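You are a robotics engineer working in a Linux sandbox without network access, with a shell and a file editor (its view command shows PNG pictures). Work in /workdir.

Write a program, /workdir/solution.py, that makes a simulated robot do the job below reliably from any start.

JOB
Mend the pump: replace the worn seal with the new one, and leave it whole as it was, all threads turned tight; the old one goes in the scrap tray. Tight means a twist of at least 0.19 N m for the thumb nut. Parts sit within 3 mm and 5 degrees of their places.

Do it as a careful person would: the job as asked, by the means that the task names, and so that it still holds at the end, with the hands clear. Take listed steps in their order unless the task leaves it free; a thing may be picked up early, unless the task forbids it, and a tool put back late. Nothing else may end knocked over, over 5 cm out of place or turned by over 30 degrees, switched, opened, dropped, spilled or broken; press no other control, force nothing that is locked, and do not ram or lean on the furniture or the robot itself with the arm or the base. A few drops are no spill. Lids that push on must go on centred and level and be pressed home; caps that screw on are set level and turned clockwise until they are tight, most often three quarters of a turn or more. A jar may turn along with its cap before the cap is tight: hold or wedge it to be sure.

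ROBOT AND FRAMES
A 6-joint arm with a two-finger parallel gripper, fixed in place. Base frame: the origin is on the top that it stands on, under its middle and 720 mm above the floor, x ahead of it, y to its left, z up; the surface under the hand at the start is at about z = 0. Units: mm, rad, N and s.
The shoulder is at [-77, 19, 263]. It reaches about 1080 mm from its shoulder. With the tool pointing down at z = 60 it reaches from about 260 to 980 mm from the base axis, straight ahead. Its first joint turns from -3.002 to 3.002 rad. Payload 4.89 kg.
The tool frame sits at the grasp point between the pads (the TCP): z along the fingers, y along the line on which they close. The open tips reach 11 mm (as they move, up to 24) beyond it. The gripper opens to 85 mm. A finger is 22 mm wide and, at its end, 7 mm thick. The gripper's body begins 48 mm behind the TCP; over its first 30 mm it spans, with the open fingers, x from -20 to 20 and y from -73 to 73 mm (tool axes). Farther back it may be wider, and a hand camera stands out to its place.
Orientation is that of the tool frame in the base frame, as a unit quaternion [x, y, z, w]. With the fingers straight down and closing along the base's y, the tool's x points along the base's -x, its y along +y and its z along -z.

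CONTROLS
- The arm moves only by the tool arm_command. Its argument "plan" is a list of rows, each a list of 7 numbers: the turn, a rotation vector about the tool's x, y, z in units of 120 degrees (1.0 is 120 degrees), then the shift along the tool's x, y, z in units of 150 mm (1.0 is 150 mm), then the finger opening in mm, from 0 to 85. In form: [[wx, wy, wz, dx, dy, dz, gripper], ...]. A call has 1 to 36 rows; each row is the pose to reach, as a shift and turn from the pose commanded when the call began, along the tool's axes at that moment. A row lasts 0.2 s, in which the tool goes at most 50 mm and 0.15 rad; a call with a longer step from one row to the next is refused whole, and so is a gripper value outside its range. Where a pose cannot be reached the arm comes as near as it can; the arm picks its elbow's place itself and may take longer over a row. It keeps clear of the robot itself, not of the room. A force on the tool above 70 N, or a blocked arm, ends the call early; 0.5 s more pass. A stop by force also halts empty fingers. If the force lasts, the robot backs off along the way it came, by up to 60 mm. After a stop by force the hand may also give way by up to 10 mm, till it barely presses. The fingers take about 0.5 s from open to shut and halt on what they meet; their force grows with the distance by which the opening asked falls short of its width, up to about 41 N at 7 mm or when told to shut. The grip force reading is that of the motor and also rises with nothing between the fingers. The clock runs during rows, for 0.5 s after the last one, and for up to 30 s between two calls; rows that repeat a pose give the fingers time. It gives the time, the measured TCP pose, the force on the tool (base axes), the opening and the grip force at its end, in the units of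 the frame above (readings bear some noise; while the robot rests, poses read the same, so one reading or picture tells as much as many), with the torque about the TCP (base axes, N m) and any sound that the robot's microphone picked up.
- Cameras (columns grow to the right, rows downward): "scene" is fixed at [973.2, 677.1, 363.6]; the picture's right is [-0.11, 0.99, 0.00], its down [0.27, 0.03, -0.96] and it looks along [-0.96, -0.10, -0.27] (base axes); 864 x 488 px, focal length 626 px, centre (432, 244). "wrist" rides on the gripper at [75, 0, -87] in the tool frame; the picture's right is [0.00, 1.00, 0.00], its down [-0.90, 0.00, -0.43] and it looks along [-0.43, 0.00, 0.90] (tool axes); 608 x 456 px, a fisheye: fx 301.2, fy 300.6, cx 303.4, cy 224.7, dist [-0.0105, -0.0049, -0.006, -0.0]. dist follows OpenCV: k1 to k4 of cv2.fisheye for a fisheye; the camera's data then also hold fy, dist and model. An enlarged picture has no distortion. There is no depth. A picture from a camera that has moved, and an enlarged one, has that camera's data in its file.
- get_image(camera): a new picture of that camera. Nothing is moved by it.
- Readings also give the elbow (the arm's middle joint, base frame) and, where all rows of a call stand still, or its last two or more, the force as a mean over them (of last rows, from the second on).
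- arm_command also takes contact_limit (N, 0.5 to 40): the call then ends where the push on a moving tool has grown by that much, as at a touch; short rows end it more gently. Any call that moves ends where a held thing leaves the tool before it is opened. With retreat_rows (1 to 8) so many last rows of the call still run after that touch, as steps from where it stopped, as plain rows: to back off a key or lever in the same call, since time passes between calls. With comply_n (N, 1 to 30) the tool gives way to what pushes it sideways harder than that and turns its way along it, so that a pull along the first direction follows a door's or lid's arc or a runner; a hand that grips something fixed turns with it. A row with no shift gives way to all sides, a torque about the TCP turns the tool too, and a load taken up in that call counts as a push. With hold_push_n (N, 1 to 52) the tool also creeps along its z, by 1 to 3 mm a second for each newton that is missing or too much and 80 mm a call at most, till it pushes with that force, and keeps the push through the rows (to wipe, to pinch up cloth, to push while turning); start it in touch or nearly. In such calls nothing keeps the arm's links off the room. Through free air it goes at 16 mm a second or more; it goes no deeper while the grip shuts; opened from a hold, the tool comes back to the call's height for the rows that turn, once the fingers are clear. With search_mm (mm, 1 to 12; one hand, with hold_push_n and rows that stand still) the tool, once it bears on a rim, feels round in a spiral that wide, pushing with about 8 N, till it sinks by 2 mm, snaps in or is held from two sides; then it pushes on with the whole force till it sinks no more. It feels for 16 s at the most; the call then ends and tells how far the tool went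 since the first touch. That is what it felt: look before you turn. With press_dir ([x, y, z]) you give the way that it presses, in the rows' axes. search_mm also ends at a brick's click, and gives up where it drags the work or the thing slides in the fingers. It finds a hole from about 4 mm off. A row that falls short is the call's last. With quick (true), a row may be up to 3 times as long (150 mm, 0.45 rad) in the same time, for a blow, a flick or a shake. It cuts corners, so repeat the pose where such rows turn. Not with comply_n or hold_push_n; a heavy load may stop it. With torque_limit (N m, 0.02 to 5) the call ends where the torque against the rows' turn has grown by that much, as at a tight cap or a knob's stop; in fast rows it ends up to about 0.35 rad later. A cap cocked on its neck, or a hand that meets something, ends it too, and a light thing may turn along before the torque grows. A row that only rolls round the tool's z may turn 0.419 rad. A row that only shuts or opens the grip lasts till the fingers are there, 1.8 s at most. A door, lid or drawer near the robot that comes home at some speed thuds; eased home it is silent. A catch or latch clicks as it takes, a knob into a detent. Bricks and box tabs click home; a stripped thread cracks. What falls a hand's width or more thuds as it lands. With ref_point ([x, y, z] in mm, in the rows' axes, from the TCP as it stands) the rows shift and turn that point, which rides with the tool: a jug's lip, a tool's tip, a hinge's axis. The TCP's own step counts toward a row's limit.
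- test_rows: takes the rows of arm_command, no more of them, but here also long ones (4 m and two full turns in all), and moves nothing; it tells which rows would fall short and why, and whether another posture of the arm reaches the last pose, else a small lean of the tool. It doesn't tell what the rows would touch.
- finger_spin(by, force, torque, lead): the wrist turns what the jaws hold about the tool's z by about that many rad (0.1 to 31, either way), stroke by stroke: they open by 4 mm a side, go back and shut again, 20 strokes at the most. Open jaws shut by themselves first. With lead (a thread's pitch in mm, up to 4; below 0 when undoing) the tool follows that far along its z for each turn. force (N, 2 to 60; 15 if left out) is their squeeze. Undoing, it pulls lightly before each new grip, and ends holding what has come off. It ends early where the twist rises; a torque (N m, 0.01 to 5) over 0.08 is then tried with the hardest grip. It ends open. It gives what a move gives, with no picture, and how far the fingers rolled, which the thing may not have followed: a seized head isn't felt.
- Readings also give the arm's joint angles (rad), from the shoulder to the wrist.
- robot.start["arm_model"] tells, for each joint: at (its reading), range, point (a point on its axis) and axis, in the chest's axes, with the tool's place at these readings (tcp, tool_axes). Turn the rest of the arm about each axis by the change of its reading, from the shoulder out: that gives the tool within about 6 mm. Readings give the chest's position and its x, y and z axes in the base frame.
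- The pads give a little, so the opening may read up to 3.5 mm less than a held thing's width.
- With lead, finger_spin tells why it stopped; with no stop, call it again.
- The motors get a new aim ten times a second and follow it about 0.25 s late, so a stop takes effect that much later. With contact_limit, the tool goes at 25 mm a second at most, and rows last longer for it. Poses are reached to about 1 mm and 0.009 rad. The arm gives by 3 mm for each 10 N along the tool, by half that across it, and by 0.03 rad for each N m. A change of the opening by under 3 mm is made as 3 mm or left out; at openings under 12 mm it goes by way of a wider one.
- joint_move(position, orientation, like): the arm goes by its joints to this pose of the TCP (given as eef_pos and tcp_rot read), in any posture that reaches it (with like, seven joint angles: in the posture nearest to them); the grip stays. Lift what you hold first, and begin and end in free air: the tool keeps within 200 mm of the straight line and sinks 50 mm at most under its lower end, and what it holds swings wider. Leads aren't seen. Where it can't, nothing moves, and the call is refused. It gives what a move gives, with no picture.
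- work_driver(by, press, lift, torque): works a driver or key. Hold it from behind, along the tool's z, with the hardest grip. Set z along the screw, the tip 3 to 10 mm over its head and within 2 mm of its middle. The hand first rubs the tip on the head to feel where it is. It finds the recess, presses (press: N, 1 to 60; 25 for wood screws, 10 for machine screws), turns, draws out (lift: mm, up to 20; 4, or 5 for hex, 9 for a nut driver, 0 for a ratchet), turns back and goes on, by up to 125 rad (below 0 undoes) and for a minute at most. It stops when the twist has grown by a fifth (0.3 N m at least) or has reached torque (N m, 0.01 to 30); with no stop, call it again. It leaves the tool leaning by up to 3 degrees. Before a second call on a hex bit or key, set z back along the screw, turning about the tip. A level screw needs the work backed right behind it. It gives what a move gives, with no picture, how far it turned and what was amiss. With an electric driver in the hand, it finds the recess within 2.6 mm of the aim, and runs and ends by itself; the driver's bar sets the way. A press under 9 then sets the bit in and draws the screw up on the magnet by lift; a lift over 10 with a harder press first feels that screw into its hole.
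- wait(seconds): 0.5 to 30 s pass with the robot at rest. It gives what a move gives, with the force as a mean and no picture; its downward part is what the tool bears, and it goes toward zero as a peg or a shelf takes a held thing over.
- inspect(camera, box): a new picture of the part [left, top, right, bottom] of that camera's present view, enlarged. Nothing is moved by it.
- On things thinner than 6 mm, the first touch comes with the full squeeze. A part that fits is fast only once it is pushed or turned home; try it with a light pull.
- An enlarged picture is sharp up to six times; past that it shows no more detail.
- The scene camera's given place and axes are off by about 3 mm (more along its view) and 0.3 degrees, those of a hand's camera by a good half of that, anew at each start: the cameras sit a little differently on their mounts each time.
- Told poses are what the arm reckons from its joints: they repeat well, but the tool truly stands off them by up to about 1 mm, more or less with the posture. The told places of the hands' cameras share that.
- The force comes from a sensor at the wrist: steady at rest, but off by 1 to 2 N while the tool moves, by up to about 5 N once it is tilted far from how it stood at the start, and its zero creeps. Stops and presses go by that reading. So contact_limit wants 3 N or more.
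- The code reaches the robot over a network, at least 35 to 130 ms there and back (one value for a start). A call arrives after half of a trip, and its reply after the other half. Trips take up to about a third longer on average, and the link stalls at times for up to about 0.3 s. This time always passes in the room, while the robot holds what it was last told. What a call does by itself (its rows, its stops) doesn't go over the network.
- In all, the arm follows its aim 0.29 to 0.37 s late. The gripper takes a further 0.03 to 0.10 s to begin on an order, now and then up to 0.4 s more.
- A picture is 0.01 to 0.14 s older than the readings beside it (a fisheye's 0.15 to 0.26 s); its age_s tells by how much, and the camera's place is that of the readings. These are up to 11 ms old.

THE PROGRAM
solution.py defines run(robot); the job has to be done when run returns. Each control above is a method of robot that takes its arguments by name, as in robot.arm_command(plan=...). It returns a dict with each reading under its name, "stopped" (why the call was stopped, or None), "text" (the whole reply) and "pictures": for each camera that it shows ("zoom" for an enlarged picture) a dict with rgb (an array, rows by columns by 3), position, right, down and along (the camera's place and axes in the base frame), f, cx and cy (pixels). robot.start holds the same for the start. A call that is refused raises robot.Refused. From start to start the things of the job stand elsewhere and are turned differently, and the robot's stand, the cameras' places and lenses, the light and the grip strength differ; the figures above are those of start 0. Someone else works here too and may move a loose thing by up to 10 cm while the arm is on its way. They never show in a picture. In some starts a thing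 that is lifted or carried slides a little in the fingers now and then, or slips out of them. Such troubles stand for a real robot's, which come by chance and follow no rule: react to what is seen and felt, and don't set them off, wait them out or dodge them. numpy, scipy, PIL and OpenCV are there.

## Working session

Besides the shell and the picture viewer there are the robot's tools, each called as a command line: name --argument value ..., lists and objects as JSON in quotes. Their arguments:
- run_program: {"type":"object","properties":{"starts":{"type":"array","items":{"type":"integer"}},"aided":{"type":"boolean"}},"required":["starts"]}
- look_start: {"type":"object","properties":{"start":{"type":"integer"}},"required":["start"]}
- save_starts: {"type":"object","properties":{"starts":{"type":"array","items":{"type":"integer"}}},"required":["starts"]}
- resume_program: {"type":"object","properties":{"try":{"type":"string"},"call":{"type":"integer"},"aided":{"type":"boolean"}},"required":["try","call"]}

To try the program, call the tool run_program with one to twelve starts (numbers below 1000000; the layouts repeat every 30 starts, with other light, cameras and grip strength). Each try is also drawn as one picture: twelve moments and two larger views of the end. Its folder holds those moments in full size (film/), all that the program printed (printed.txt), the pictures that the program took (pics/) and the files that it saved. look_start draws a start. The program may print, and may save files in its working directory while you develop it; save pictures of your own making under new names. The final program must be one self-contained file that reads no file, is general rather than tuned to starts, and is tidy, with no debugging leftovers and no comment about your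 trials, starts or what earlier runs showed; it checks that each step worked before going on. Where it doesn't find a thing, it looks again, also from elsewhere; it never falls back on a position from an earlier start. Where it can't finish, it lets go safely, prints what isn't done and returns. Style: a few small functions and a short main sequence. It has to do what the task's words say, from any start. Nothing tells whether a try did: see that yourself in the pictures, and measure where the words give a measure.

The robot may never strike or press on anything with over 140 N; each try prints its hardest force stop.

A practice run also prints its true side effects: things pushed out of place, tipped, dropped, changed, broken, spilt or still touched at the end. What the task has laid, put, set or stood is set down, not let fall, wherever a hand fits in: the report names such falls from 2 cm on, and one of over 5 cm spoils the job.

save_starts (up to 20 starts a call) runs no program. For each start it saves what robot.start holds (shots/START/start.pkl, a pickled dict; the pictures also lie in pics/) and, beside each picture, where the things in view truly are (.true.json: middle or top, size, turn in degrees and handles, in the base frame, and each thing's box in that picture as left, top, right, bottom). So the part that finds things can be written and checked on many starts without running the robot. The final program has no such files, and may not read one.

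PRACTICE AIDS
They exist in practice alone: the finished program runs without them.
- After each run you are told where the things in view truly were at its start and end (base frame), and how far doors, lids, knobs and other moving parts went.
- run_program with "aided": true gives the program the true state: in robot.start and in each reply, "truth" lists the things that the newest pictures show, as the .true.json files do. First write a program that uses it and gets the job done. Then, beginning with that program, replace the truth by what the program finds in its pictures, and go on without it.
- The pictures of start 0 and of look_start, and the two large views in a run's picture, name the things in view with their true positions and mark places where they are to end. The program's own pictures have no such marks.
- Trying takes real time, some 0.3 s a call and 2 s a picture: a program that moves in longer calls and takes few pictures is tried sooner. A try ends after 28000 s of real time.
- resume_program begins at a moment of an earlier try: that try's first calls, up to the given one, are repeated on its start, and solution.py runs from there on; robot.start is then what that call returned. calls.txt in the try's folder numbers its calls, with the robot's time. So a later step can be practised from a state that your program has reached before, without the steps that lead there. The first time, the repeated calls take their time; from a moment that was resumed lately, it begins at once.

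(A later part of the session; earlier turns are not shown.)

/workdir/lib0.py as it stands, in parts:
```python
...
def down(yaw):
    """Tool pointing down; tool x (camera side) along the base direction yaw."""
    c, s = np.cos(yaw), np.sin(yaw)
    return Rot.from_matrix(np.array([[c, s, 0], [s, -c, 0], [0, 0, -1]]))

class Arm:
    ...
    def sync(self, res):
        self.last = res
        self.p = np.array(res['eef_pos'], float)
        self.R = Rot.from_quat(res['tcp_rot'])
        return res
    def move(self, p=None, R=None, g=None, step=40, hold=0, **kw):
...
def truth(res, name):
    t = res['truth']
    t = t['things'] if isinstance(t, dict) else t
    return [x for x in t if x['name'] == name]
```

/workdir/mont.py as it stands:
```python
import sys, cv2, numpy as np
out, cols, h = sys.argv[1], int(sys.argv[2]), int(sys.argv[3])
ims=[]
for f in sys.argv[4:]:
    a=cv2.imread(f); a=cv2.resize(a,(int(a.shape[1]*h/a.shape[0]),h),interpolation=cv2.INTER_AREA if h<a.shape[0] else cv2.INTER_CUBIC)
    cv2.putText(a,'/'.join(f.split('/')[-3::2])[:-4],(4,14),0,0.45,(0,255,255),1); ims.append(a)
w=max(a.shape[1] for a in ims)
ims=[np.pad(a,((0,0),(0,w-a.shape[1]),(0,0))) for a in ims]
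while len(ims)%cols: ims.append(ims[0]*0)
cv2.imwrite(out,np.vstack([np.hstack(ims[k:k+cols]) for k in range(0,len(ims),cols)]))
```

View /workdir/v/a.png

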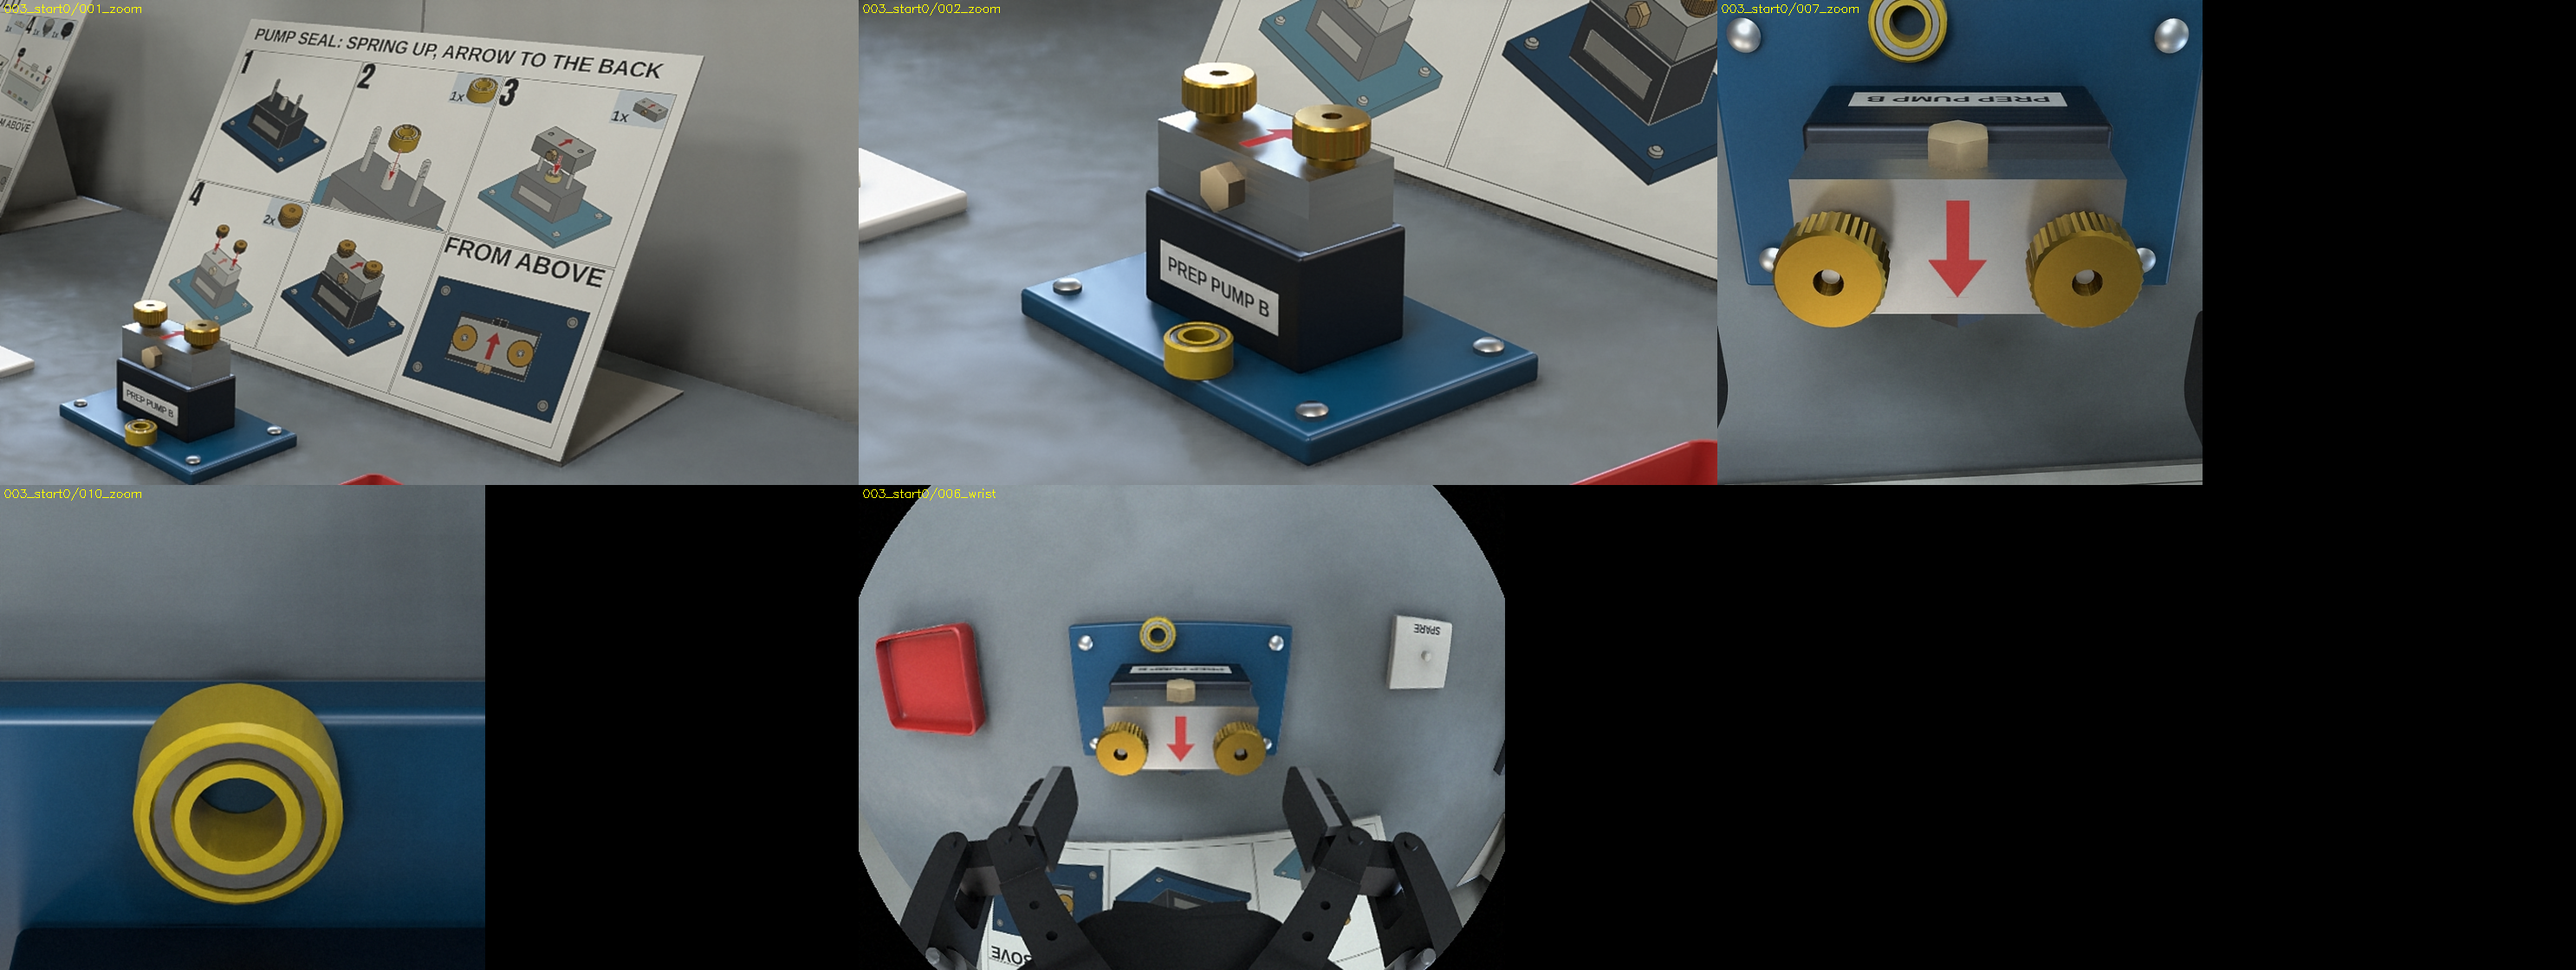

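```bash
cd /workdir; cat lib0.py > solution.py; cat >> solution.py <<'EOF'
def brief(r): 
    return ' | '.join(l for l in r['text'].split('\n') if not l.startswith(('chest','elbow','joint angles')))
def run(robot):
    a = Arm(robot)
    head = truth(robot.start, 'pump head')[0]
    nuts = truth(robot.start, 'thumb nut')
    c = np.array(head['centre']); yaw = np.radians(head['yaw']) - np.pi/2
    f = np.array([np.cos(yaw), np.sin(yaw), 0])
    q = c + f*130
    r = a.move([q[0], q[1], 250], down(yaw), 85)
    for g in (85, 76, 50, 35, 25, 20, 0):
        a.move([q[0], q[1], 35], g=g, hold=3)
        r = a.move([q[0], q[1], 0], step=2, contact_limit=4)
        print(g, brief(r))
        r = robot.wait(seconds=0.5); print('   ', r['eef_pos'], r['ft_force'])
    a.move([q[0], q[1], 140], g=42)
    n = np.array(nuts[0]['centre'])
    a.move([n[0], n[1], 140])
    r = a.move([n[0], n[1], 101]); print(brief(r))
    robot.inspect(camera='scene', box=[385, 230, 530, 345])
    r = robot.finger_spin(by=-6.28, lead=-1.0, force=30, torque=1.0); print(brief(r))
    robot.inspect(camera='scene', box=[385, 230, 530, 345])
    print(truth(robot.get_image(camera='wrist'),'thumb nut'))
    r = robot.finger_spin(by=-31, lead=-1.0); print(brief(r))
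    robot.inspect(camera='scene', box=[385, 230, 530, 345])
    print(truth(robot.get_image(camera='wrist'),'thumb nut'))
EOF
```

```text
(no output)
```

run_program --starts '[0]' --aided true

```text
start 0: the program ran to its end; ended at 148 s after 32 calls; force stops 0; side effects: none; picture: runs/004_start0/film.png
truly, at the start (base frame, mm): new seal middle [203.0, 595.0, 16.0], turned 133.0 degrees; pump head middle [163.0, 615.0, 62.0], turned 45.0 degrees; thumb nut middle [143.0, 595.0, 82.0], turned 45.0 degrees; thumb nut middle [182.0, 635.0, 82.0], turned 45.0 degrees; scrap top [332.0, 757.0, 4.0], turned 42.0 degrees; seal rest middle [50.0, 445.0, 7.0], turned 49.0 degrees; vacuum gauge middle [-122.0, 274.0, 27.0], turned 45.0 degrees; bleed screw middle [-179.0, 330.0, 23.0], turned 45.0 degrees; green cartridge middle [-178.0, 242.0, 46.0], turned 45.0 degrees; yellow cartridge middle [-211.0, 274.0, 46.0], turned 45.0 degrees; blue cartridge middle [-146.0, 209.0, 46.0], turned 45.0 degrees; red cartridge middle [-243.0, 307.0, 46.0], turned 45.0 degrees; fittings holder middle [-194.0, 258.0, 8.0], turned 45.0 degrees; leaflet middle [-13.0, 782.0, 133.0], turned 49.0 degrees; red stopcock middle [-215.0, 201.0, 23.0], turned 45.0 degrees; blue stopcock middle [-248.0, 234.0, 23.0], turned 45.0 degrees
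truly, at the end (base frame, mm): new seal middle [203.0, 595.0, 16.0], turned 133.0 degrees; pump head middle [163.0, 615.0, 62.0], turned 45.0 degrees; thumb nut middle [143.0, 595.0, 85.0], turned 134.0 degrees; thumb nut middle [182.0, 635.0, 82.0], turned 45.0 degrees; scrap top [332.0, 757.0, 4.0], turned 42.0 degrees; seal rest middle [50.0, 445.0, 7.0], turned 49.0 degrees; leaflet middle [-13.0, 782.0, 133.0], turned 49.0 degrees; scrap tray middle [332.0, 757.0, 11.0], turned 42.0 degrees; vacuum gauge middle [-122.0, 274.0, 27.0], turned 45.0 degrees; bleed screw middle [-179.0, 330.0, 23.0], turned 45.0 degrees
0.05, 0.01] | gripper_width: 25.2 | grip_force: 0.1 | joints allow a turn about the tool's z of: [4.363, -1.571] | stopped in row 8: the force on the tool changed by as much as was asked; the commanded pose now lies on the row's line, as far along as the tool got
    [255.4, 523.0, 23.9] [0.0, -0.6, 0.5]
20 clock: 36.3 | eef_pos: [254.8, 523.1, 24.2] | tcp_rot: [0.924, -0.382, 0.0, 0.0] | ft_force: [0.3, -1.1, 0.6] | ft_torque: [0.14, 0.04, 0.03] | gripper_width: 20.3 | grip_force: 0.1 | joints allow a turn about the tool's z of: [4.363, -1.571] | stopped in row 8: the force on the tool changed by as much as was asked; the commanded pose now lies on the row's line, as far along as the tool got
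    [254.8, 523.2, 24.2] [0.3, -1.1, 0.5]
0 clock: 41.1 | eef_pos: [254.8, 523.2, 24.2] | tcp_rot: [0.924, -0.382, 0.0, 0.0] | ft_force: [0.0, -0.5, 0.9] | ft_torque: [0.06, -0.01, 0.02] | gripper_width: 0.0 | grip_force: 29.4 | joints allow a turn about the tool's z of: [4.363, -1.571] | stopped in row 8: the force on the tool changed by as much as was asked; the commanded pose now lies on the row's line, as far along as the tool got
    [254.8, 523.2, 24.2] [-0.1, -0.3, 0.9]
clock: 46.2 | eef_pos: [143.1, 595.3, 100.9] | tcp_rot: [0.924, -0.382, 0.0, 0.001] | ft_force: [-0.6, -0.2, -0.1] | ft_torque: [0.02, -0.07, 0.0] | gripper_width: 42.1 | grip_force: 0.1 | joints allow a turn about the tool's z of: [4.189, -1.92]
clock: 82.8 | eef_pos: [143.0, 595.2, 101.4] | tcp_rot: [0.922, -0.388, 0.0, -0.002] | ft_force: [-0.2, -0.6, -0.4] | mean force: [-0.09, -0.49, -0.28] | ft_torque: [0.07, -0.02, 0.03] | gripper_width: 37.7 | grip_force: 0.0 | fingers rolled: -6.283 | strokes: 4
[{'name': 'thumb nut', 'centre': [143.0, 595.0, 83.0], 'size': [25.0, 25.0, 15.0], 'yaw': 44.0, 'tilt': 0, 'foot_top_z': [75.0, 90.0]}, {'name': 'thumb nut', 'centre': [182.0, 635.0, 82.0], 'size': [25.0, 25.0, 15.0], 'yaw': 45.0, 'tilt': 0, 'foot_top_z': [74.0, 89.0]}]
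clock: 147.1 | eef_pos: [142.9, 595.7, 103.6] | tcp_rot: [0.927, 0.374, -0.006, 0.002] | ft_force: [0.6, -1.0, -1.1] | mean force: [0.44, -0.93, -1.0] | ft_torque: [0.14, 0.08, 0.01] | gripper_width: 37.7 | grip_force: 0.0 | fingers rolled: -14.137 | strokes: 6
[{'name': 'thumb nut', 'centre': [143.0, 595.0, 85.0], 'size': [25.0, 25.0, 15.0], 'yaw': 134.0, 'tilt': 0, 'foot_top_z': [77.0, 92.0]}, {'name': 'thumb nut', 'centre': [182.0, 635.0, 82.0], 'size': [25.0, 25.0, 15.0], 'yaw': 45.0, 'tilt': 0, 'foot_top_z': [74.0, 89.0]}]
```

```bash
cd /workdir; head -14 runs/004_start0/printed.txt | cut -c1-150;  python3 mont.py v/a.png 3 400 runs/004_start0/pics/*zoom*.png
```

```text
85 clock: 10.4 | eef_pos: [254.8, 522.9, 11.1] | tcp_rot: [0.923, -0.385, 0.0, 0.001] | ft_force: [-0.9, -1.3, 1.6] | ft_torque: [0.12, -0.09, 0.03] |
    [254.8, 523.0, 11.2] [-0.9, -1.1, 1.2]
76 clock: 16.3 | eef_pos: [255.0, 523.2, 14.4] | tcp_rot: [0.924, -0.382, 0.001, 0.0] | ft_force: [-0.2, -0.8, 1.4] | ft_torque: [0.08, -0.03, 0.03] |
    [255.0, 523.2, 14.4] [-0.2, -0.6, 1.3]
50 clock: 21.6 | eef_pos: [254.7, 523.1, 21.1] | tcp_rot: [0.924, -0.382, 0.001, 0.0] | ft_force: [-0.2, -0.6, 0.4] | ft_torque: [0.05, 0.0, 0.02] | g
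    [254.7, 523.1, 21.1] [-0.2, -0.4, 0.0]
35 clock: 26.5 | eef_pos: [255.0, 522.9, 23.2] | tcp_rot: [0.924, -0.382, 0.0, 0.0] | ft_force: [-0.2, -1.1, 0.8] | ft_torque: [0.12, -0.02, 0.02] | g
    [255.0, 523.0, 23.2] [0.0, -1.0, 0.5]
25 clock: 31.4 | eef_pos: [255.4, 523.0, 23.9] | tcp_rot: [0.924, -0.382, 0.0, 0.0] | ft_force: [0.3, -0.6, 0.7] | ft_torque: [0.04, 0.05, 0.01] | gri
    [255.4, 523.0, 23.9] [0.0, -0.6, 0.5]
20 clock: 36.3 | eef_pos: [254.8, 523.1, 24.2] | tcp_rot: [0.924, -0.382, 0.0, 0.0] | ft_force: [0.3, -1.1, 0.6] | ft_torque: [0.14, 0.04, 0.03] | gri
    [254.8, 523.2, 24.2] [0.3, -1.1, 0.5]
0 clock: 41.1 | eef_pos: [254.8, 523.2, 24.2] | tcp_rot: [0.924, -0.382, 0.0, 0.0] | ft_force: [0.0, -0.5, 0.9] | ft_torque: [0.06, -0.01, 0.02] | gri
    [254.8, 523.2, 24.2] [-0.1, -0.3, 0.9]
```

View /workdir/v/a.png

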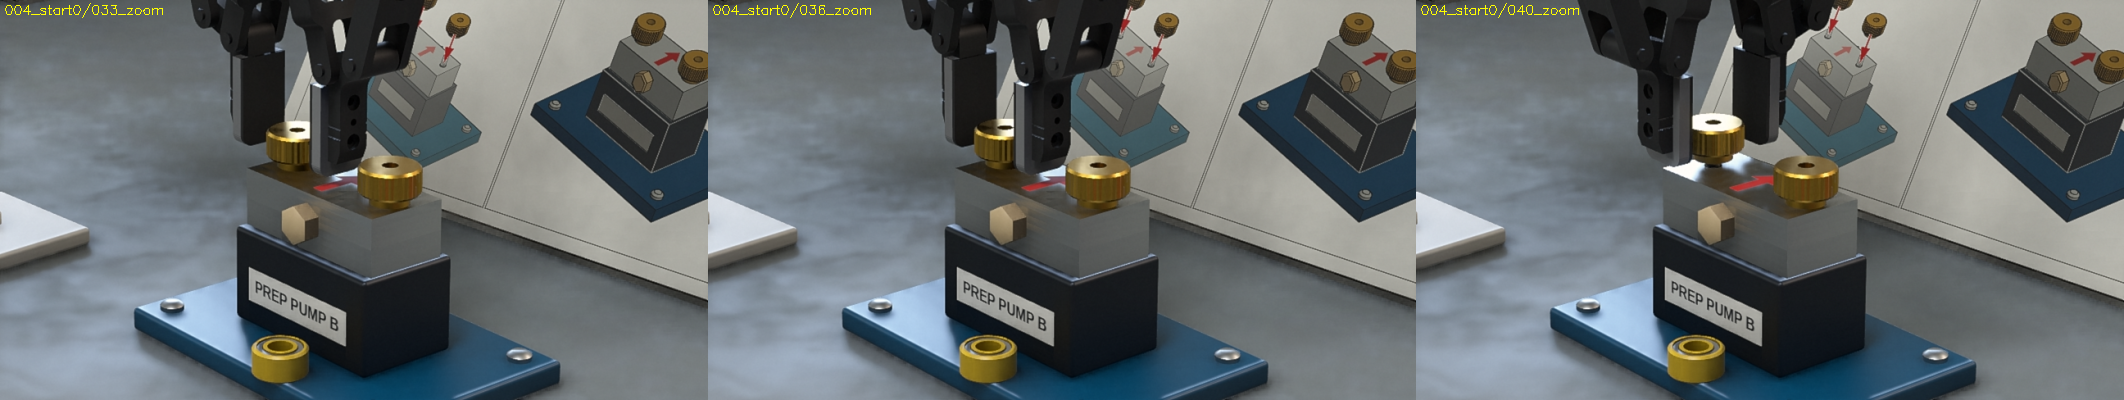

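```bash
cd /workdir; cat >> lib0.py <<'EOF'
def brief(r): 
    return ' | '.join(l for l in r['text'].split('\n') if not l.startswith(('chest','elbow','joint angles')))
def tr(robot, *names):
    r = robot.get_image(camera='scene')
    print('   TRUE', [(x['name'], x['centre'], x['yaw'], x['tilt']) for n in names for x in truth(r, n)])
EOF
cat lib0.py > solution.py; cat >> solution.py <<'EOF'
def run(robot):
    a = Arm(robot)
    for k in range(6):
        r = robot.finger_spin(by=-31, lead=-1.0); print(brief(r))
        tr(robot,'thumb nut')
        if r['gripper_width'] < 30: break
    robot.inspect(camera='scene', box=[385, 230, 530, 345])
    robot.inspect(camera='wrist', box=[204, 200, 404, 370])
EOF
```

```text
(no output)
```

resume_program --try "004_start0" --call 32 --aided true

```text
start 0: the program ran to its end; ended at 257 s after 6 calls; force stops 0; side effects: pp nut0 is still touched; picture: runs/005_start0/film.png
truly, at the start (base frame, mm): new seal middle [203.0, 595.0, 16.0], turned 133.0 degrees; pump head middle [163.0, 615.0, 62.0], turned 45.0 degrees; thumb nut middle [143.0, 595.0, 82.0], turned 45.0 degrees; thumb nut middle [182.0, 635.0, 82.0], turned 45.0 degrees; scrap top [332.0, 757.0, 4.0], turned 42.0 degrees; seal rest middle [50.0, 445.0, 7.0], turned 49.0 degrees; vacuum gauge middle [-122.0, 274.0, 27.0], turned 45.0 degrees; bleed screw middle [-179.0, 330.0, 23.0], turned 45.0 degrees; green cartridge middle [-178.0, 242.0, 46.0], turned 45.0 degrees; yellow cartridge middle [-211.0, 274.0, 46.0], turned 45.0 degrees; blue cartridge middle [-146.0, 209.0, 46.0], turned 45.0 degrees; red cartridge middle [-243.0, 307.0, 46.0], turned 45.0 degrees; fittings holder middle [-194.0, 258.0, 8.0], turned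 45.0 degrees; leaflet middle [-13.0, 782.0, 133.0], turned 49.0 degrees; red stopcock middle [-215.0, 201.0, 23.0], turned 45.0 degrees; blue stopcock middle [-248.0, 234.0, 23.0], turned 45.0 degrees
truly, at the end (base frame, mm): new seal middle [203.0, 595.0, 16.0], turned 133.0 degrees; pump head middle [163.0, 615.0, 62.0], turned 45.0 degrees; thumb nut middle [143.0, 595.0, 94.0], turned -45.0 degrees; thumb nut middle [182.0, 635.0, 82.0], turned 45.0 degrees; scrap top [332.0, 757.0, 4.0], turned 42.0 degrees; seal rest middle [50.0, 445.0, 7.0], turned 49.0 degrees; leaflet middle [-13.0, 782.0, 133.0], turned 49.0 degrees; scrap tray middle [332.0, 757.0, 11.0], turned 42.0 degrees; vacuum gauge middle [-122.0, 274.0, 27.0], turned 45.0 degrees; bleed screw middle [-179.0, 330.0, 23.0], turned 45.0 degrees
clock: 209.9 | eef_pos: [143.1, 596.1, 106.5] | tcp_rot: [0.926, 0.376, -0.002, 0.009] | ft_force: [-0.9, -0.2, -0.5] | mean force: [-0.89, -0.4, -0.39] | ft_torque: [0.02, -0.14, 0.01] | gripper_width: 37.7 | grip_force: 0.1 | fingers rolled: -12.566 | strokes: 5
   TRUE [('thumb nut', [143.0, 595.0, 87.0], 134.0, 0), ('thumb nut', [182.0, 635.0, 82.0], 45.0, 0)]
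clock: 256.6 | eef_pos: [143.1, 595.6, 112.9] | tcp_rot: [0.927, 0.375, -0.004, 0.006] | ft_force: [-0.1, -1.1, -1.0] | ft_torque: [0.15, -0.03, 0.0] | gripper_width: 24.7 | grip_force: 40.5 | fingers rolled: -9.425 | strokes: 4 | stopped: it has come off its thread and is still held
   TRUE [('thumb nut', [143.0, 595.0, 94.0], -46.0, 2), ('thumb nut', [182.0, 635.0, 82.0], 45.0, 0)]
```

```bash
cd /workdir; cat lib0.py > solution.py; cat >> solution.py <<'EOF'
def run(robot):
    a = Arm(robot); a.g = 0
    c = np.array([162.6, 615.2, 0]); yaw = np.radians(-45)
    f = np.array([np.cos(yaw), np.sin(yaw), 0]); u = np.array([1,1,0])/2**.5; Z = np.array([0,0,1.])
    print(a.last['joint angles'])
    a.move(a.p + 30*Z)
    robot.inspect(camera='wrist', box=[204, 200, 404, 370])
    q = c + f*130 - u*80
    a.move(q + 145*Z, down(yaw)); a.move(q + 35*Z)
    r = a.move(q + 15*Z, step=2, contact_limit=4); print(brief(r))
    a.move(g=42, hold=2); a.move(q + 140*Z)
    n = c + 28*u
    a.move(n + 140*Z); a.move(n + 101*Z)
    for k in range(6):
        r = a.sync(robot.finger_spin(by=-31, lead=-1.0, torque=1.0)); print(brief(r))
        if r['gripper_width'] < 30: break
    a.g = 0
    a.move(a.p + 30*Z)
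    q = c + f*130 + u*80
    a.move(q + 145*Z, down(yaw)); a.move(q + 35*Z)
    r = a.move(q + 15*Z, step=2, contact_limit=4); print(brief(r))
    a.move(g=42, hold=2); a.move(q + 140*Z)
    a.move(c + 125*Z, g=85)
    robot.inspect(camera='wrist', box=[204, 150, 404, 320])
    a.move(c + 72*Z)
    r = a.move(g=0, hold=4); print(brief(r))
    r = a.move(c + 125*Z, step=5, contact_limit=30); print(brief(r))
    robot.inspect(camera='scene', box=[385, 230, 530, 345])
    robot.get_image(camera='wrist')
    tr(robot, 'thumb nut', 'pump head', 'worn seal')
    q = c + f*140
    a.move(q + 125*Z); a.move(q + 30*Z)
    r = a.move(q + 10*Z, step=2, contact_limit=4); print(brief(r))
    a.move(g=85, hold=2); a.move(q + 125*Z)
    a.move(c + 125*Z)
    robot.inspect(camera='wrist', box=[204, 150, 404, 320])
    robot.inspect(camera='scene', box=[385, 230, 530, 345])
    r = robot.get_image(camera='wrist'); print([x for x in r['truth'] if 'seal' in x['name'] or 'pump' in x['name']])
EOF
```

```text
(no output)
```

resume_program --try "005_start0" --call 38 --aided true

```text
start 0: the program ran to its end; ended at 484 s after 35 calls; force stops 0; side effects: none; picture: runs/006_start0/film.png
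truly, at the start (base frame, mm): new seal middle [203.0, 595.0, 16.0], turned 133.0 degrees; pump head middle [163.0, 615.0, 62.0], turned 45.0 degrees; thumb nut middle [143.0, 595.0, 82.0], turned 45.0 degrees; thumb nut middle [182.0, 635.0, 82.0], turned 45.0 degrees; scrap top [332.0, 757.0, 4.0], turned 42.0 degrees; seal rest middle [50.0, 445.0, 7.0], turned 49.0 degrees; vacuum gauge middle [-122.0, 274.0, 27.0], turned 45.0 degrees; bleed screw middle [-179.0, 330.0, 23.0], turned 45.0 degrees; green cartridge middle [-178.0, 242.0, 46.0], turned 45.0 degrees; yellow cartridge middle [-211.0, 274.0, 46.0], turned 45.0 degrees; blue cartridge middle [-146.0, 209.0, 46.0], turned 45.0 degrees; red cartridge middle [-243.0, 307.0, 46.0], turned 45.0 degrees; fittings holder middle [-194.0, 258.0, 8.0], turned 45.0 degrees; leaflet middle [-13.0, 782.0, 133.0], turned 49.0 degrees; red stopcock middle [-215.0, 201.0, 23.0], turned 45.0 degrees; blue stopcock middle [-248.0, 234.0, 23.0], turned 45.0 degrees
truly, at the end (base frame, mm): new seal middle [203.0, 595.0, 16.0], turned 133.0 degrees; pump head middle [262.0, 516.0, 12.0], turned 45.0 degrees; thumb nut middle [197.0, 467.0, 8.0], turned -134.0 degrees; thumb nut middle [312.0, 579.0, 8.0], turned 45.0 degrees; worn seal middle [163.0, 615.0, 56.0], turned 45.0 degrees; scrap top [332.0, 757.0, 4.0], turned 42.0 degrees; seal rest middle [50.0, 445.0, 7.0], turned 49.0 degrees; leaflet middle [-13.0, 782.0, 133.0], turned 49.0 degrees; scrap tray middle [332.0, 757.0, 11.0], turned 42.0 degrees
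n force: [0.13, -0.43, -1.27] | ft_torque: [0.05, 0.01, 0.01] | gripper_width: 37.7 | grip_force: 0.1 | fingers rolled: -15.708 | strokes: 6
clock: 455.6 | eef_pos: [182.3, 634.9, 112.8] | tcp_rot: [0.954, 0.299, -0.003, 0.006] | ft_force: [0.2, -0.6, -1.1] | ft_torque: [0.08, 0.01, 0.0] | gripper_width: 24.7 | grip_force: 40.6 | fingers rolled: -9.425 | strokes: 4 | stopped: it has come off its thread and is still held
clock: 462.6 | eef_pos: [311.2, 579.5, 27.7] | tcp_rot: [0.924, -0.383, 0.002, 0.001] | ft_force: [-0.6, -0.1, 0.8] | ft_torque: [-0.02, -0.07, 0.02] | gripper_width: 24.7 | grip_force: 40.2 | joints allow a turn about the tool's z of: [4.363, -1.571] | stopped in row 7: the force on the tool changed by as much as was asked; the commanded pose now lies on the row's line, as far along as the tool got
clock: 470.4 | eef_pos: [162.4, 615.0, 71.9] | tcp_rot: [0.924, -0.383, 0.002, 0.001] | ft_force: [-1.6, -0.7, -0.2] | mean force: [-0.1, -0.37, 0.48] | ft_torque: [0.03, -0.2, 0.0] | gripper_width: 75.9 | grip_force: 40.3 | joints allow a turn about the tool's z of: [4.189, -1.745]
clock: 473.4 | eef_pos: [162.2, 615.1, 125.3] | tcp_rot: [0.924, -0.383, 0.002, 0.001] | ft_force: [-0.8, -0.2, -5.8] | ft_torque: [0.02, -0.11, -0.01] | gripper_width: 75.9 | grip_force: 40.5 | joints allow a turn about the tool's z of: [4.189, -1.745]
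   TRUE [('thumb nut', [197.0, 467.0, 8.0], -134.0, 0), ('thumb nut', [312.0, 579.0, 8.0], 45.0, 0), ('pump head', [162.0, 615.0, 115.0], 45.0, 0), ('worn seal', [163.0, 615.0, 56.0], 45.0, 0)]
clock: 478.7 | eef_pos: [261.6, 516.8, 22.0] | tcp_rot: [0.924, -0.383, 0.001, -0.001] | ft_force: [0.1, -0.3, -3.2] | ft_torque: [0.05, -0.01, -0.01] | gripper_width: 75.9 | grip_force: 41.6 | joints allow a turn about the tool's z of: [4.363, -1.571] | stopped in row 7: the force on the tool changed by as much as was asked; the commanded pose now lies on the row's line, as far along as the tool got
[{'name': 'new seal', 'centre': [203.0, 595.0, 16.0], 'size': [22.0, 22.0, 11.0], 'yaw': 133.0, 'tilt': 0, 'foot_top_z': [10.0, 21.0]}, {'name': 'pump head', 'centre': [262.0, 516.0, 12.0], 'size': [76.0, 52.0, 24.0], 'yaw': 45.0, 'tilt': 0, 'foot_top_z': [0.0, 24.0]}, {'name': 'worn seal', 'centre': [163.0, 615.0, 56.0], 'size': [22.0, 22.0, 11.0], 'yaw': 45.0, 'tilt': 0, 'foot_top_z': [50.0, 61.0]}, {'name': 'seal rest', 'centre': [50.0, 445.0, 7.0], 'size': [70.0, 60.0, 14.0], 'yaw': 49.0, 'tilt': 0, 'foot_top_z': [0.0, 14.0]}]
```

```bash
cd /workdir; head -6 runs/006_start0/printed.txt | cut -c1-400; ls runs/006_start0/pics/*png; cat runs/006_start0/calls.txt | tail -38 | tr '\n' ';'; python3 mont.py v/a.png 3 450 runs/006_start0/pics/*zoom*.png  $(ls runs/006_start0/pics/*wrist*.png | tail -2|head -1)
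```

```text
[1.208, 0.52, 0.0, 1.829, 2.335, 1.573, -2.702]
clock: 264.5 | eef_pos: [197.4, 466.8, 27.0] | tcp_rot: [0.924, -0.383, -0.001, 0.001] | ft_force: [0.3, -0.8, 0.0] | ft_torque: [0.12, 0.01, 0.02] | gripper_width: 24.7 | grip_force: 41.0 | joints allow a turn about the tool's z of: [4.363, -1.571] | stopped in row 6: the force on the tool changed by as much as was asked; the commanded pose now lies on the row's line, as far along as the tool got
clock: 333.8 | eef_pos: [182.5, 634.9, 103.5] | tcp_rot: [0.954, 0.3, 0.001, -0.001] | ft_force: [-0.2, -0.4, -0.6] | mean force: [-0.3, -0.43, -0.59] | ft_torque: [0.05, -0.03, 0.0] | gripper_width: 37.7 | grip_force: 0.0 | fingers rolled: -13.963 | strokes: 5
clock: 409.8 | eef_pos: [182.6, 634.8, 106.3] | tcp_rot: [0.954, 0.3, -0.005, -0.001] | ft_force: [0.1, -0.4, -1.3] | mean force: [0.13, -0.43, -1.27] | ft_torque: [0.05, 0.01, 0.01] | gripper_width: 37.7 | grip_force: 0.1 | fingers rolled: -15.708 | strokes: 6
clock: 455.6 | eef_pos: [182.3, 634.9, 112.8] | tcp_rot: [0.954, 0.299, -0.003, 0.006] | ft_force: [0.2, -0.6, -1.1] | ft_torque: [0.08, 0.01, 0.0] | gripper_width: 24.7 | grip_force: 40.6 | fingers rolled: -9.425 | strokes: 4 | stopped: it has come off its thread and is still held
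clock: 462.6 | eef_pos: [311.2, 579.5, 27.7] | tcp_rot: [0.924, -0.383, 0.002, 0.001] | ft_force: [-0.6, -0.1, 0.8] | ft_torque: [-0.02, -0.07, 0.02] | gripper_width: 24.7 | grip_force: 40.2 | joints allow a turn about the tool's z of: [4.363, -1.571] | stopped in row 7: the force on the tool changed by as much as was asked; the commanded pose now lies on the row's line, as far along as the tool g
runs/006_start0/pics/052_zoom.png
runs/006_start0/pics/054_zoom.png
runs/006_start0/pics/076_zoom.png
runs/006_start0/pics/080_zoom.png
runs/006_start0/pics/081_wrist.png
runs/006_start0/pics/082_scene.png
runs/006_start0/pics/089_zoom.png
runs/006_start0/pics/090_zoom.png
runs/006_start0/pics/091_wrist.png
36 256.7 s get_image;37 256.8 s inspect;38 256.9 s inspect;39 257.9 s arm_command;40 258.1 s inspect;41 261.2 s arm_command;42 262.6 s arm_command;43 264.5 s arm_command;44 266.1 s arm_command;45 267.5 s arm_command;46 269.2 s arm_command;47 270.2 s arm_command;48 333.8 s finger_spin;49 409.8 s finger_spin;50 455.6 s finger_spin;51 456.5 s arm_command;52 459.3 s arm_command;53 460.7 s arm_command;54 462.6 s arm_command;55 464.2 s arm_command;56 465.6 s arm_command;57 467.2 s arm_command;58 467.2 s inspect;59 468.4 s arm_command;60 470.4 s arm_command;61 473.4 s arm_command;62 473.5 s inspect;63 473.6 s get_image;64 473.7 s get_image;65 475.3 s arm_command;66 476.7 s arm_command;67 478.7 s arm_command;68 480.3 s arm_command;69 481.7 s arm_command;70 483.3 s arm_command;71 483.4 s inspect;72 483.5 s inspect;73 483.6 s get_image;
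```

View /workdir/v/a.png

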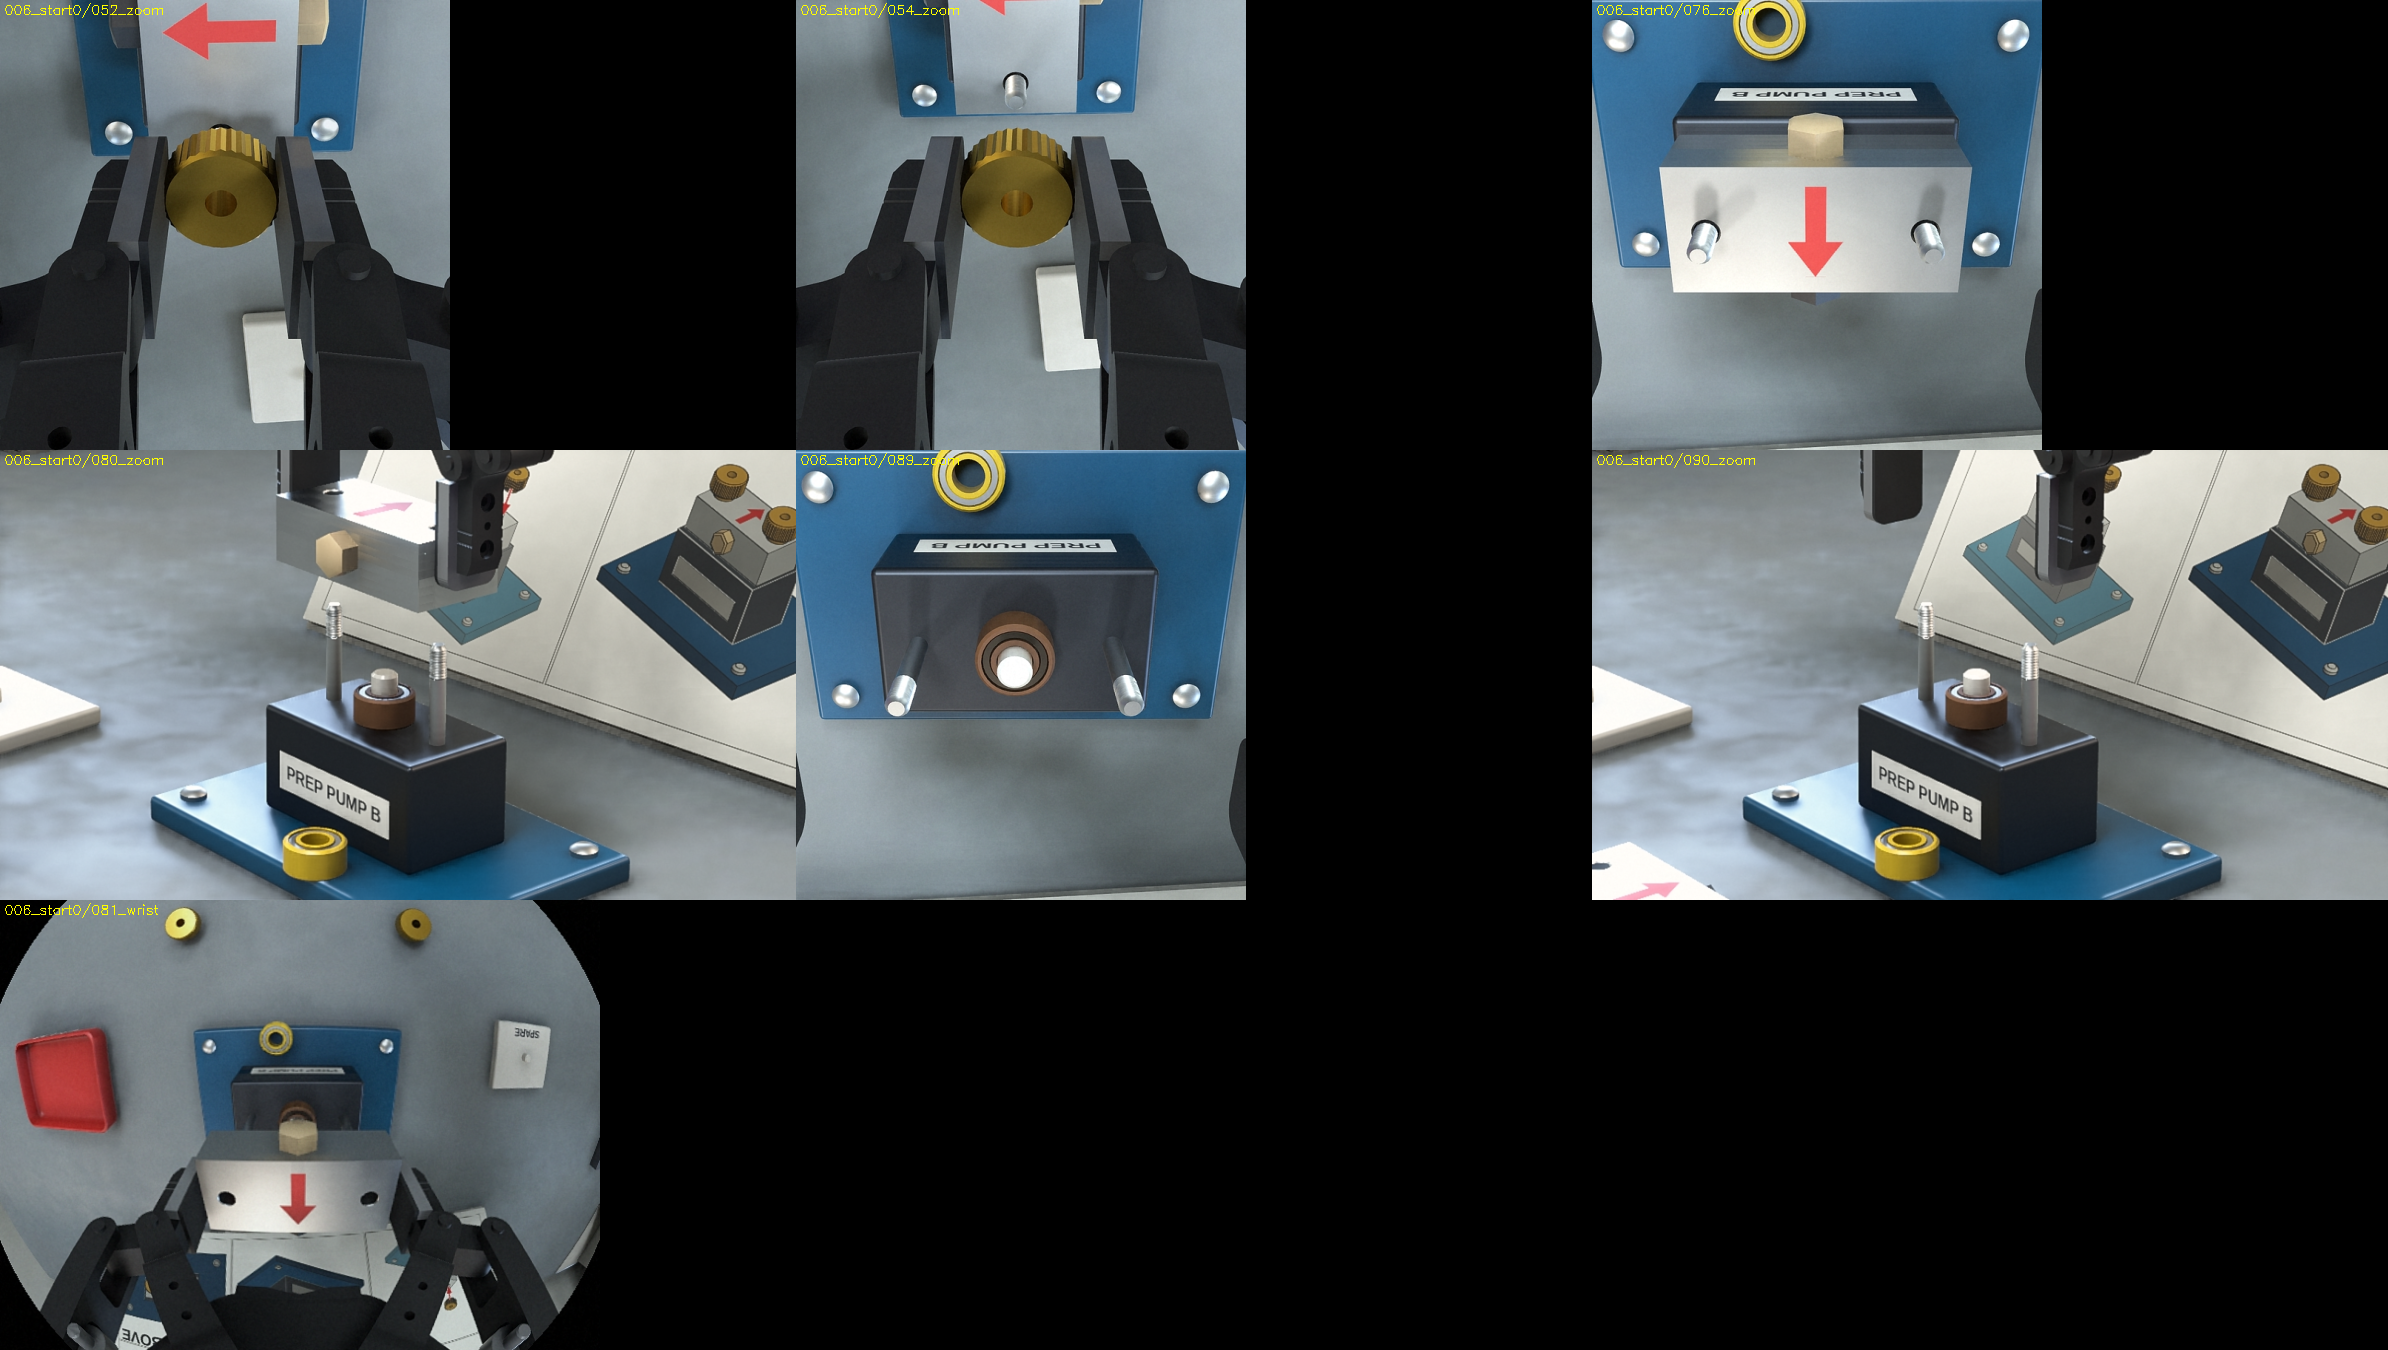

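```bash
cd /workdir; cat > lib0b.py <<'EOF'
def brief(r): 
    return ' | '.join(l[:60] if l.startswith('stopped in') else l for l in r['text'].split('\n') if not l.startswith(('chest','elbow','joint', 'tcp_rot')))
c = np.array([162.6, 615.2, 0]); yaw = np.radians(-45)
f = np.array([np.cos(yaw), np.sin(yaw), 0]); u = np.array([1,1,0])/2**.5; Z = np.array([0,0,1.])
EOF
cat lib0.py lib0b.py > solution.py; cat >> solution.py <<'EOF'
def run(robot):
    a = Arm(robot)
    a.move(c + 125*Z, down(yaw - np.pi/2), 40)
    a.move(c + 76*Z)
    r = a.move(g=0, hold=4); print(brief(r))
    for z in (78, 81, 85, 90, 100):
        r = a.move(c + z*Z, step=2); print(brief(r))
    a.move(c + 130*Z)
    robot.inspect(camera='wrist', box=[204, 200, 404, 370])
    t = np.array([332, 757, 0.])
    a.move(t + 130*Z, down(yaw)); a.move(t + 45*Z)
    r = a.move(t + 15*Z, step=2, contact_limit=4); print(brief(r))
    a.move(g=40, hold=2); a.move(t + 130*Z)
    s = np.array([203, 595, 0.])
    a.move(s + 130*Z, down(yaw)); r = a.move(s + 36*Z); print(brief(r))
    r = a.move(g=0, hold=4); print(brief(r))
    a.move(s + 130*Z)
    robot.inspect(camera='wrist', box=[204, 200, 404, 370])
    a.move(c + 130*Z, down(yaw - np.pi/2))
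    robot.inspect(camera='wrist', box=[204, 170, 404, 340])
    tr(robot, 'new seal', 'worn seal')
    a.move(c + 100*Z)
    r = a.move(c + 70*Z, step=2, contact_limit=4); print(brief(r))
    tr(robot, 'new seal')
    r = a.move(hold=3, hold_push_n=25, search_mm=4); print(brief(r))
    tr(robot, 'new seal')
    robot.inspect(camera='scene', box=[385, 230, 530, 345])
    a.move(g=40, hold=2); a.move(c + 125*Z)
    robot.inspect(camera='scene', box=[385, 230, 530, 345])
    tr(robot, 'new seal')
EOF
```

```text
(no output)
```

resume_program --try "006_start0" --call 73 --aided true

```text
start 0: the program ran to its end; ended at 534 s after 33 calls; force stops 0; side effects: none; picture: runs/007_start0/film.png
truly, at the start (base frame, mm): new seal middle [203.0, 595.0, 16.0], turned 133.0 degrees; pump head middle [163.0, 615.0, 62.0], turned 45.0 degrees; thumb nut middle [143.0, 595.0, 82.0], turned 45.0 degrees; thumb nut middle [182.0, 635.0, 82.0], turned 45.0 degrees; scrap top [332.0, 757.0, 4.0], turned 42.0 degrees; seal rest middle [50.0, 445.0, 7.0], turned 49.0 degrees; vacuum gauge middle [-122.0, 274.0, 27.0], turned 45.0 degrees; bleed screw middle [-179.0, 330.0, 23.0], turned 45.0 degrees; green cartridge middle [-178.0, 242.0, 46.0], turned 45.0 degrees; yellow cartridge middle [-211.0, 274.0, 46.0], turned 45.0 degrees; blue cartridge middle [-146.0, 209.0, 46.0], turned 45.0 degrees; red cartridge middle [-243.0, 307.0, 46.0], turned 45.0 degrees; fittings holder middle [-194.0, 258.0, 8.0], turned 45.0 degrees; leaflet middle [-13.0, 782.0, 133.0], turned 49.0 degrees; red stopcock middle [-215.0, 201.0, 23.0], turned 45.0 degrees; blue stopcock middle [-248.0, 234.0, 23.0], turned 45.0 degrees
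truly, at the end (base frame, mm): new seal middle [162.0, 615.0, 56.0], turned 43.0 degrees; pump head middle [262.0, 516.0, 12.0], turned 45.0 degrees; thumb nut middle [197.0, 467.0, 8.0], turned -134.0 degrees; thumb nut middle [312.0, 579.0, 8.0], turned 45.0 degrees; worn seal middle [333.0, 757.0, 10.0], turned 135.0 degrees; scrap top [332.0, 757.0, 4.0], turned 42.0 degrees; leaflet middle [-13.0, 782.0, 133.0], turned 49.0 degrees; seal rest middle [50.0, 445.0, 7.0], turned 49.0 degrees; scrap tray middle [332.0, 757.0, 11.0], turned 42.0 degrees
clock: 490.3 | eef_pos: [163.2, 615.4, 76.2] | ft_force: [0.0, -0.2, -0.5] | mean force: [-0.14, -0.2, -0.39] | ft_torque: [0.0, -0.01, 0.01] | gripper_width: 22.1 | grip_force: 41.1
clock: 491.3 | eef_pos: [163.3, 615.5, 78.1] | ft_force: [0.5, 0.1, -0.9] | ft_torque: [-0.04, 0.07, 0.01] | gripper_width: 22.1 | grip_force: 41.3
clock: 492.5 | eef_pos: [163.3, 615.5, 81.3] | ft_force: [-0.1, -0.5, -1.4] | ft_torque: [0.05, -0.01, 0.0] | gripper_width: 22.1 | grip_force: 40.6
clock: 493.7 | eef_pos: [163.1, 615.3, 85.0] | ft_force: [-0.2, 0.3, -0.9] | ft_torque: [-0.06, -0.03, 0.01] | gripper_width: 22.1 | grip_force: 40.8
clock: 495.1 | eef_pos: [163.1, 615.3, 89.8] | ft_force: [0.1, -0.1, -0.9] | ft_torque: [0.01, 0.01, -0.01] | gripper_width: 22.1 | grip_force: 40.7
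clock: 496.8 | eef_pos: [163.2, 615.2, 100.2] | ft_force: [-0.2, 0.1, -1.1] | ft_torque: [-0.03, -0.05, -0.01] | gripper_width: 22.1 | grip_force: 40.8
clock: 505.2 | eef_pos: [332.6, 757.8, 30.3] | ft_force: [0.3, -0.2, 0.5] | ft_torque: [0.04, 0.02, 0.01] | gripper_width: 22.1 | grip_force: 41.0 | stopped in row 10: the force on the tool changed by as much 
clock: 511.6 | eef_pos: [202.9, 594.8, 36.3] | ft_force: [0.5, 0.2, 0.1] | ft_torque: [-0.03, 0.06, 0.0] | gripper_width: 39.5 | grip_force: 0.1
clock: 513.6 | eef_pos: [203.1, 594.9, 36.2] | ft_force: [0.1, -0.1, 0.1] | mean force: [0.31, -0.06, 0.15] | ft_torque: [0.01, 0.0, -0.01] | gripper_width: 22.1 | grip_force: 40.6
   TRUE [('new seal', [162.0, 615.0, 109.0], 44.0, 0), ('worn seal', [333.0, 757.0, 10.0], 135.0, 0)]
clock: 523.1 | eef_pos: [162.9, 615.2, 76.4] | ft_force: [0.1, -0.2, 0.8] | ft_torque: [0.04, -0.02, 0.0] | gripper_width: 22.1 | grip_force: 40.8 | stopped in row 15: the force on the tool changed by as much 
   TRUE [('new seal', [163.0, 615.0, 56.0], 44.0, 0)]
clock: 531.1 | eef_pos: [162.2, 615.5, 74.4] | ft_force: [0.9, -0.2, 0.2] | mean force: [1.04, -1.49, 8.24] | ft_torque: [0.09, 0.02, 0.02] | gripper_width: 22.1 | grip_force: 41.1 | the tool went since the first touch: [-0.8, 0.2, -1.7] | stopped in row 4: it sank and bears again, or is held from t
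   TRUE [('new seal', [162.0, 615.0, 56.0], 43.0, 0)]
   TRUE [('new seal', [162.0, 615.0, 56.0], 43.0, 0)]
```

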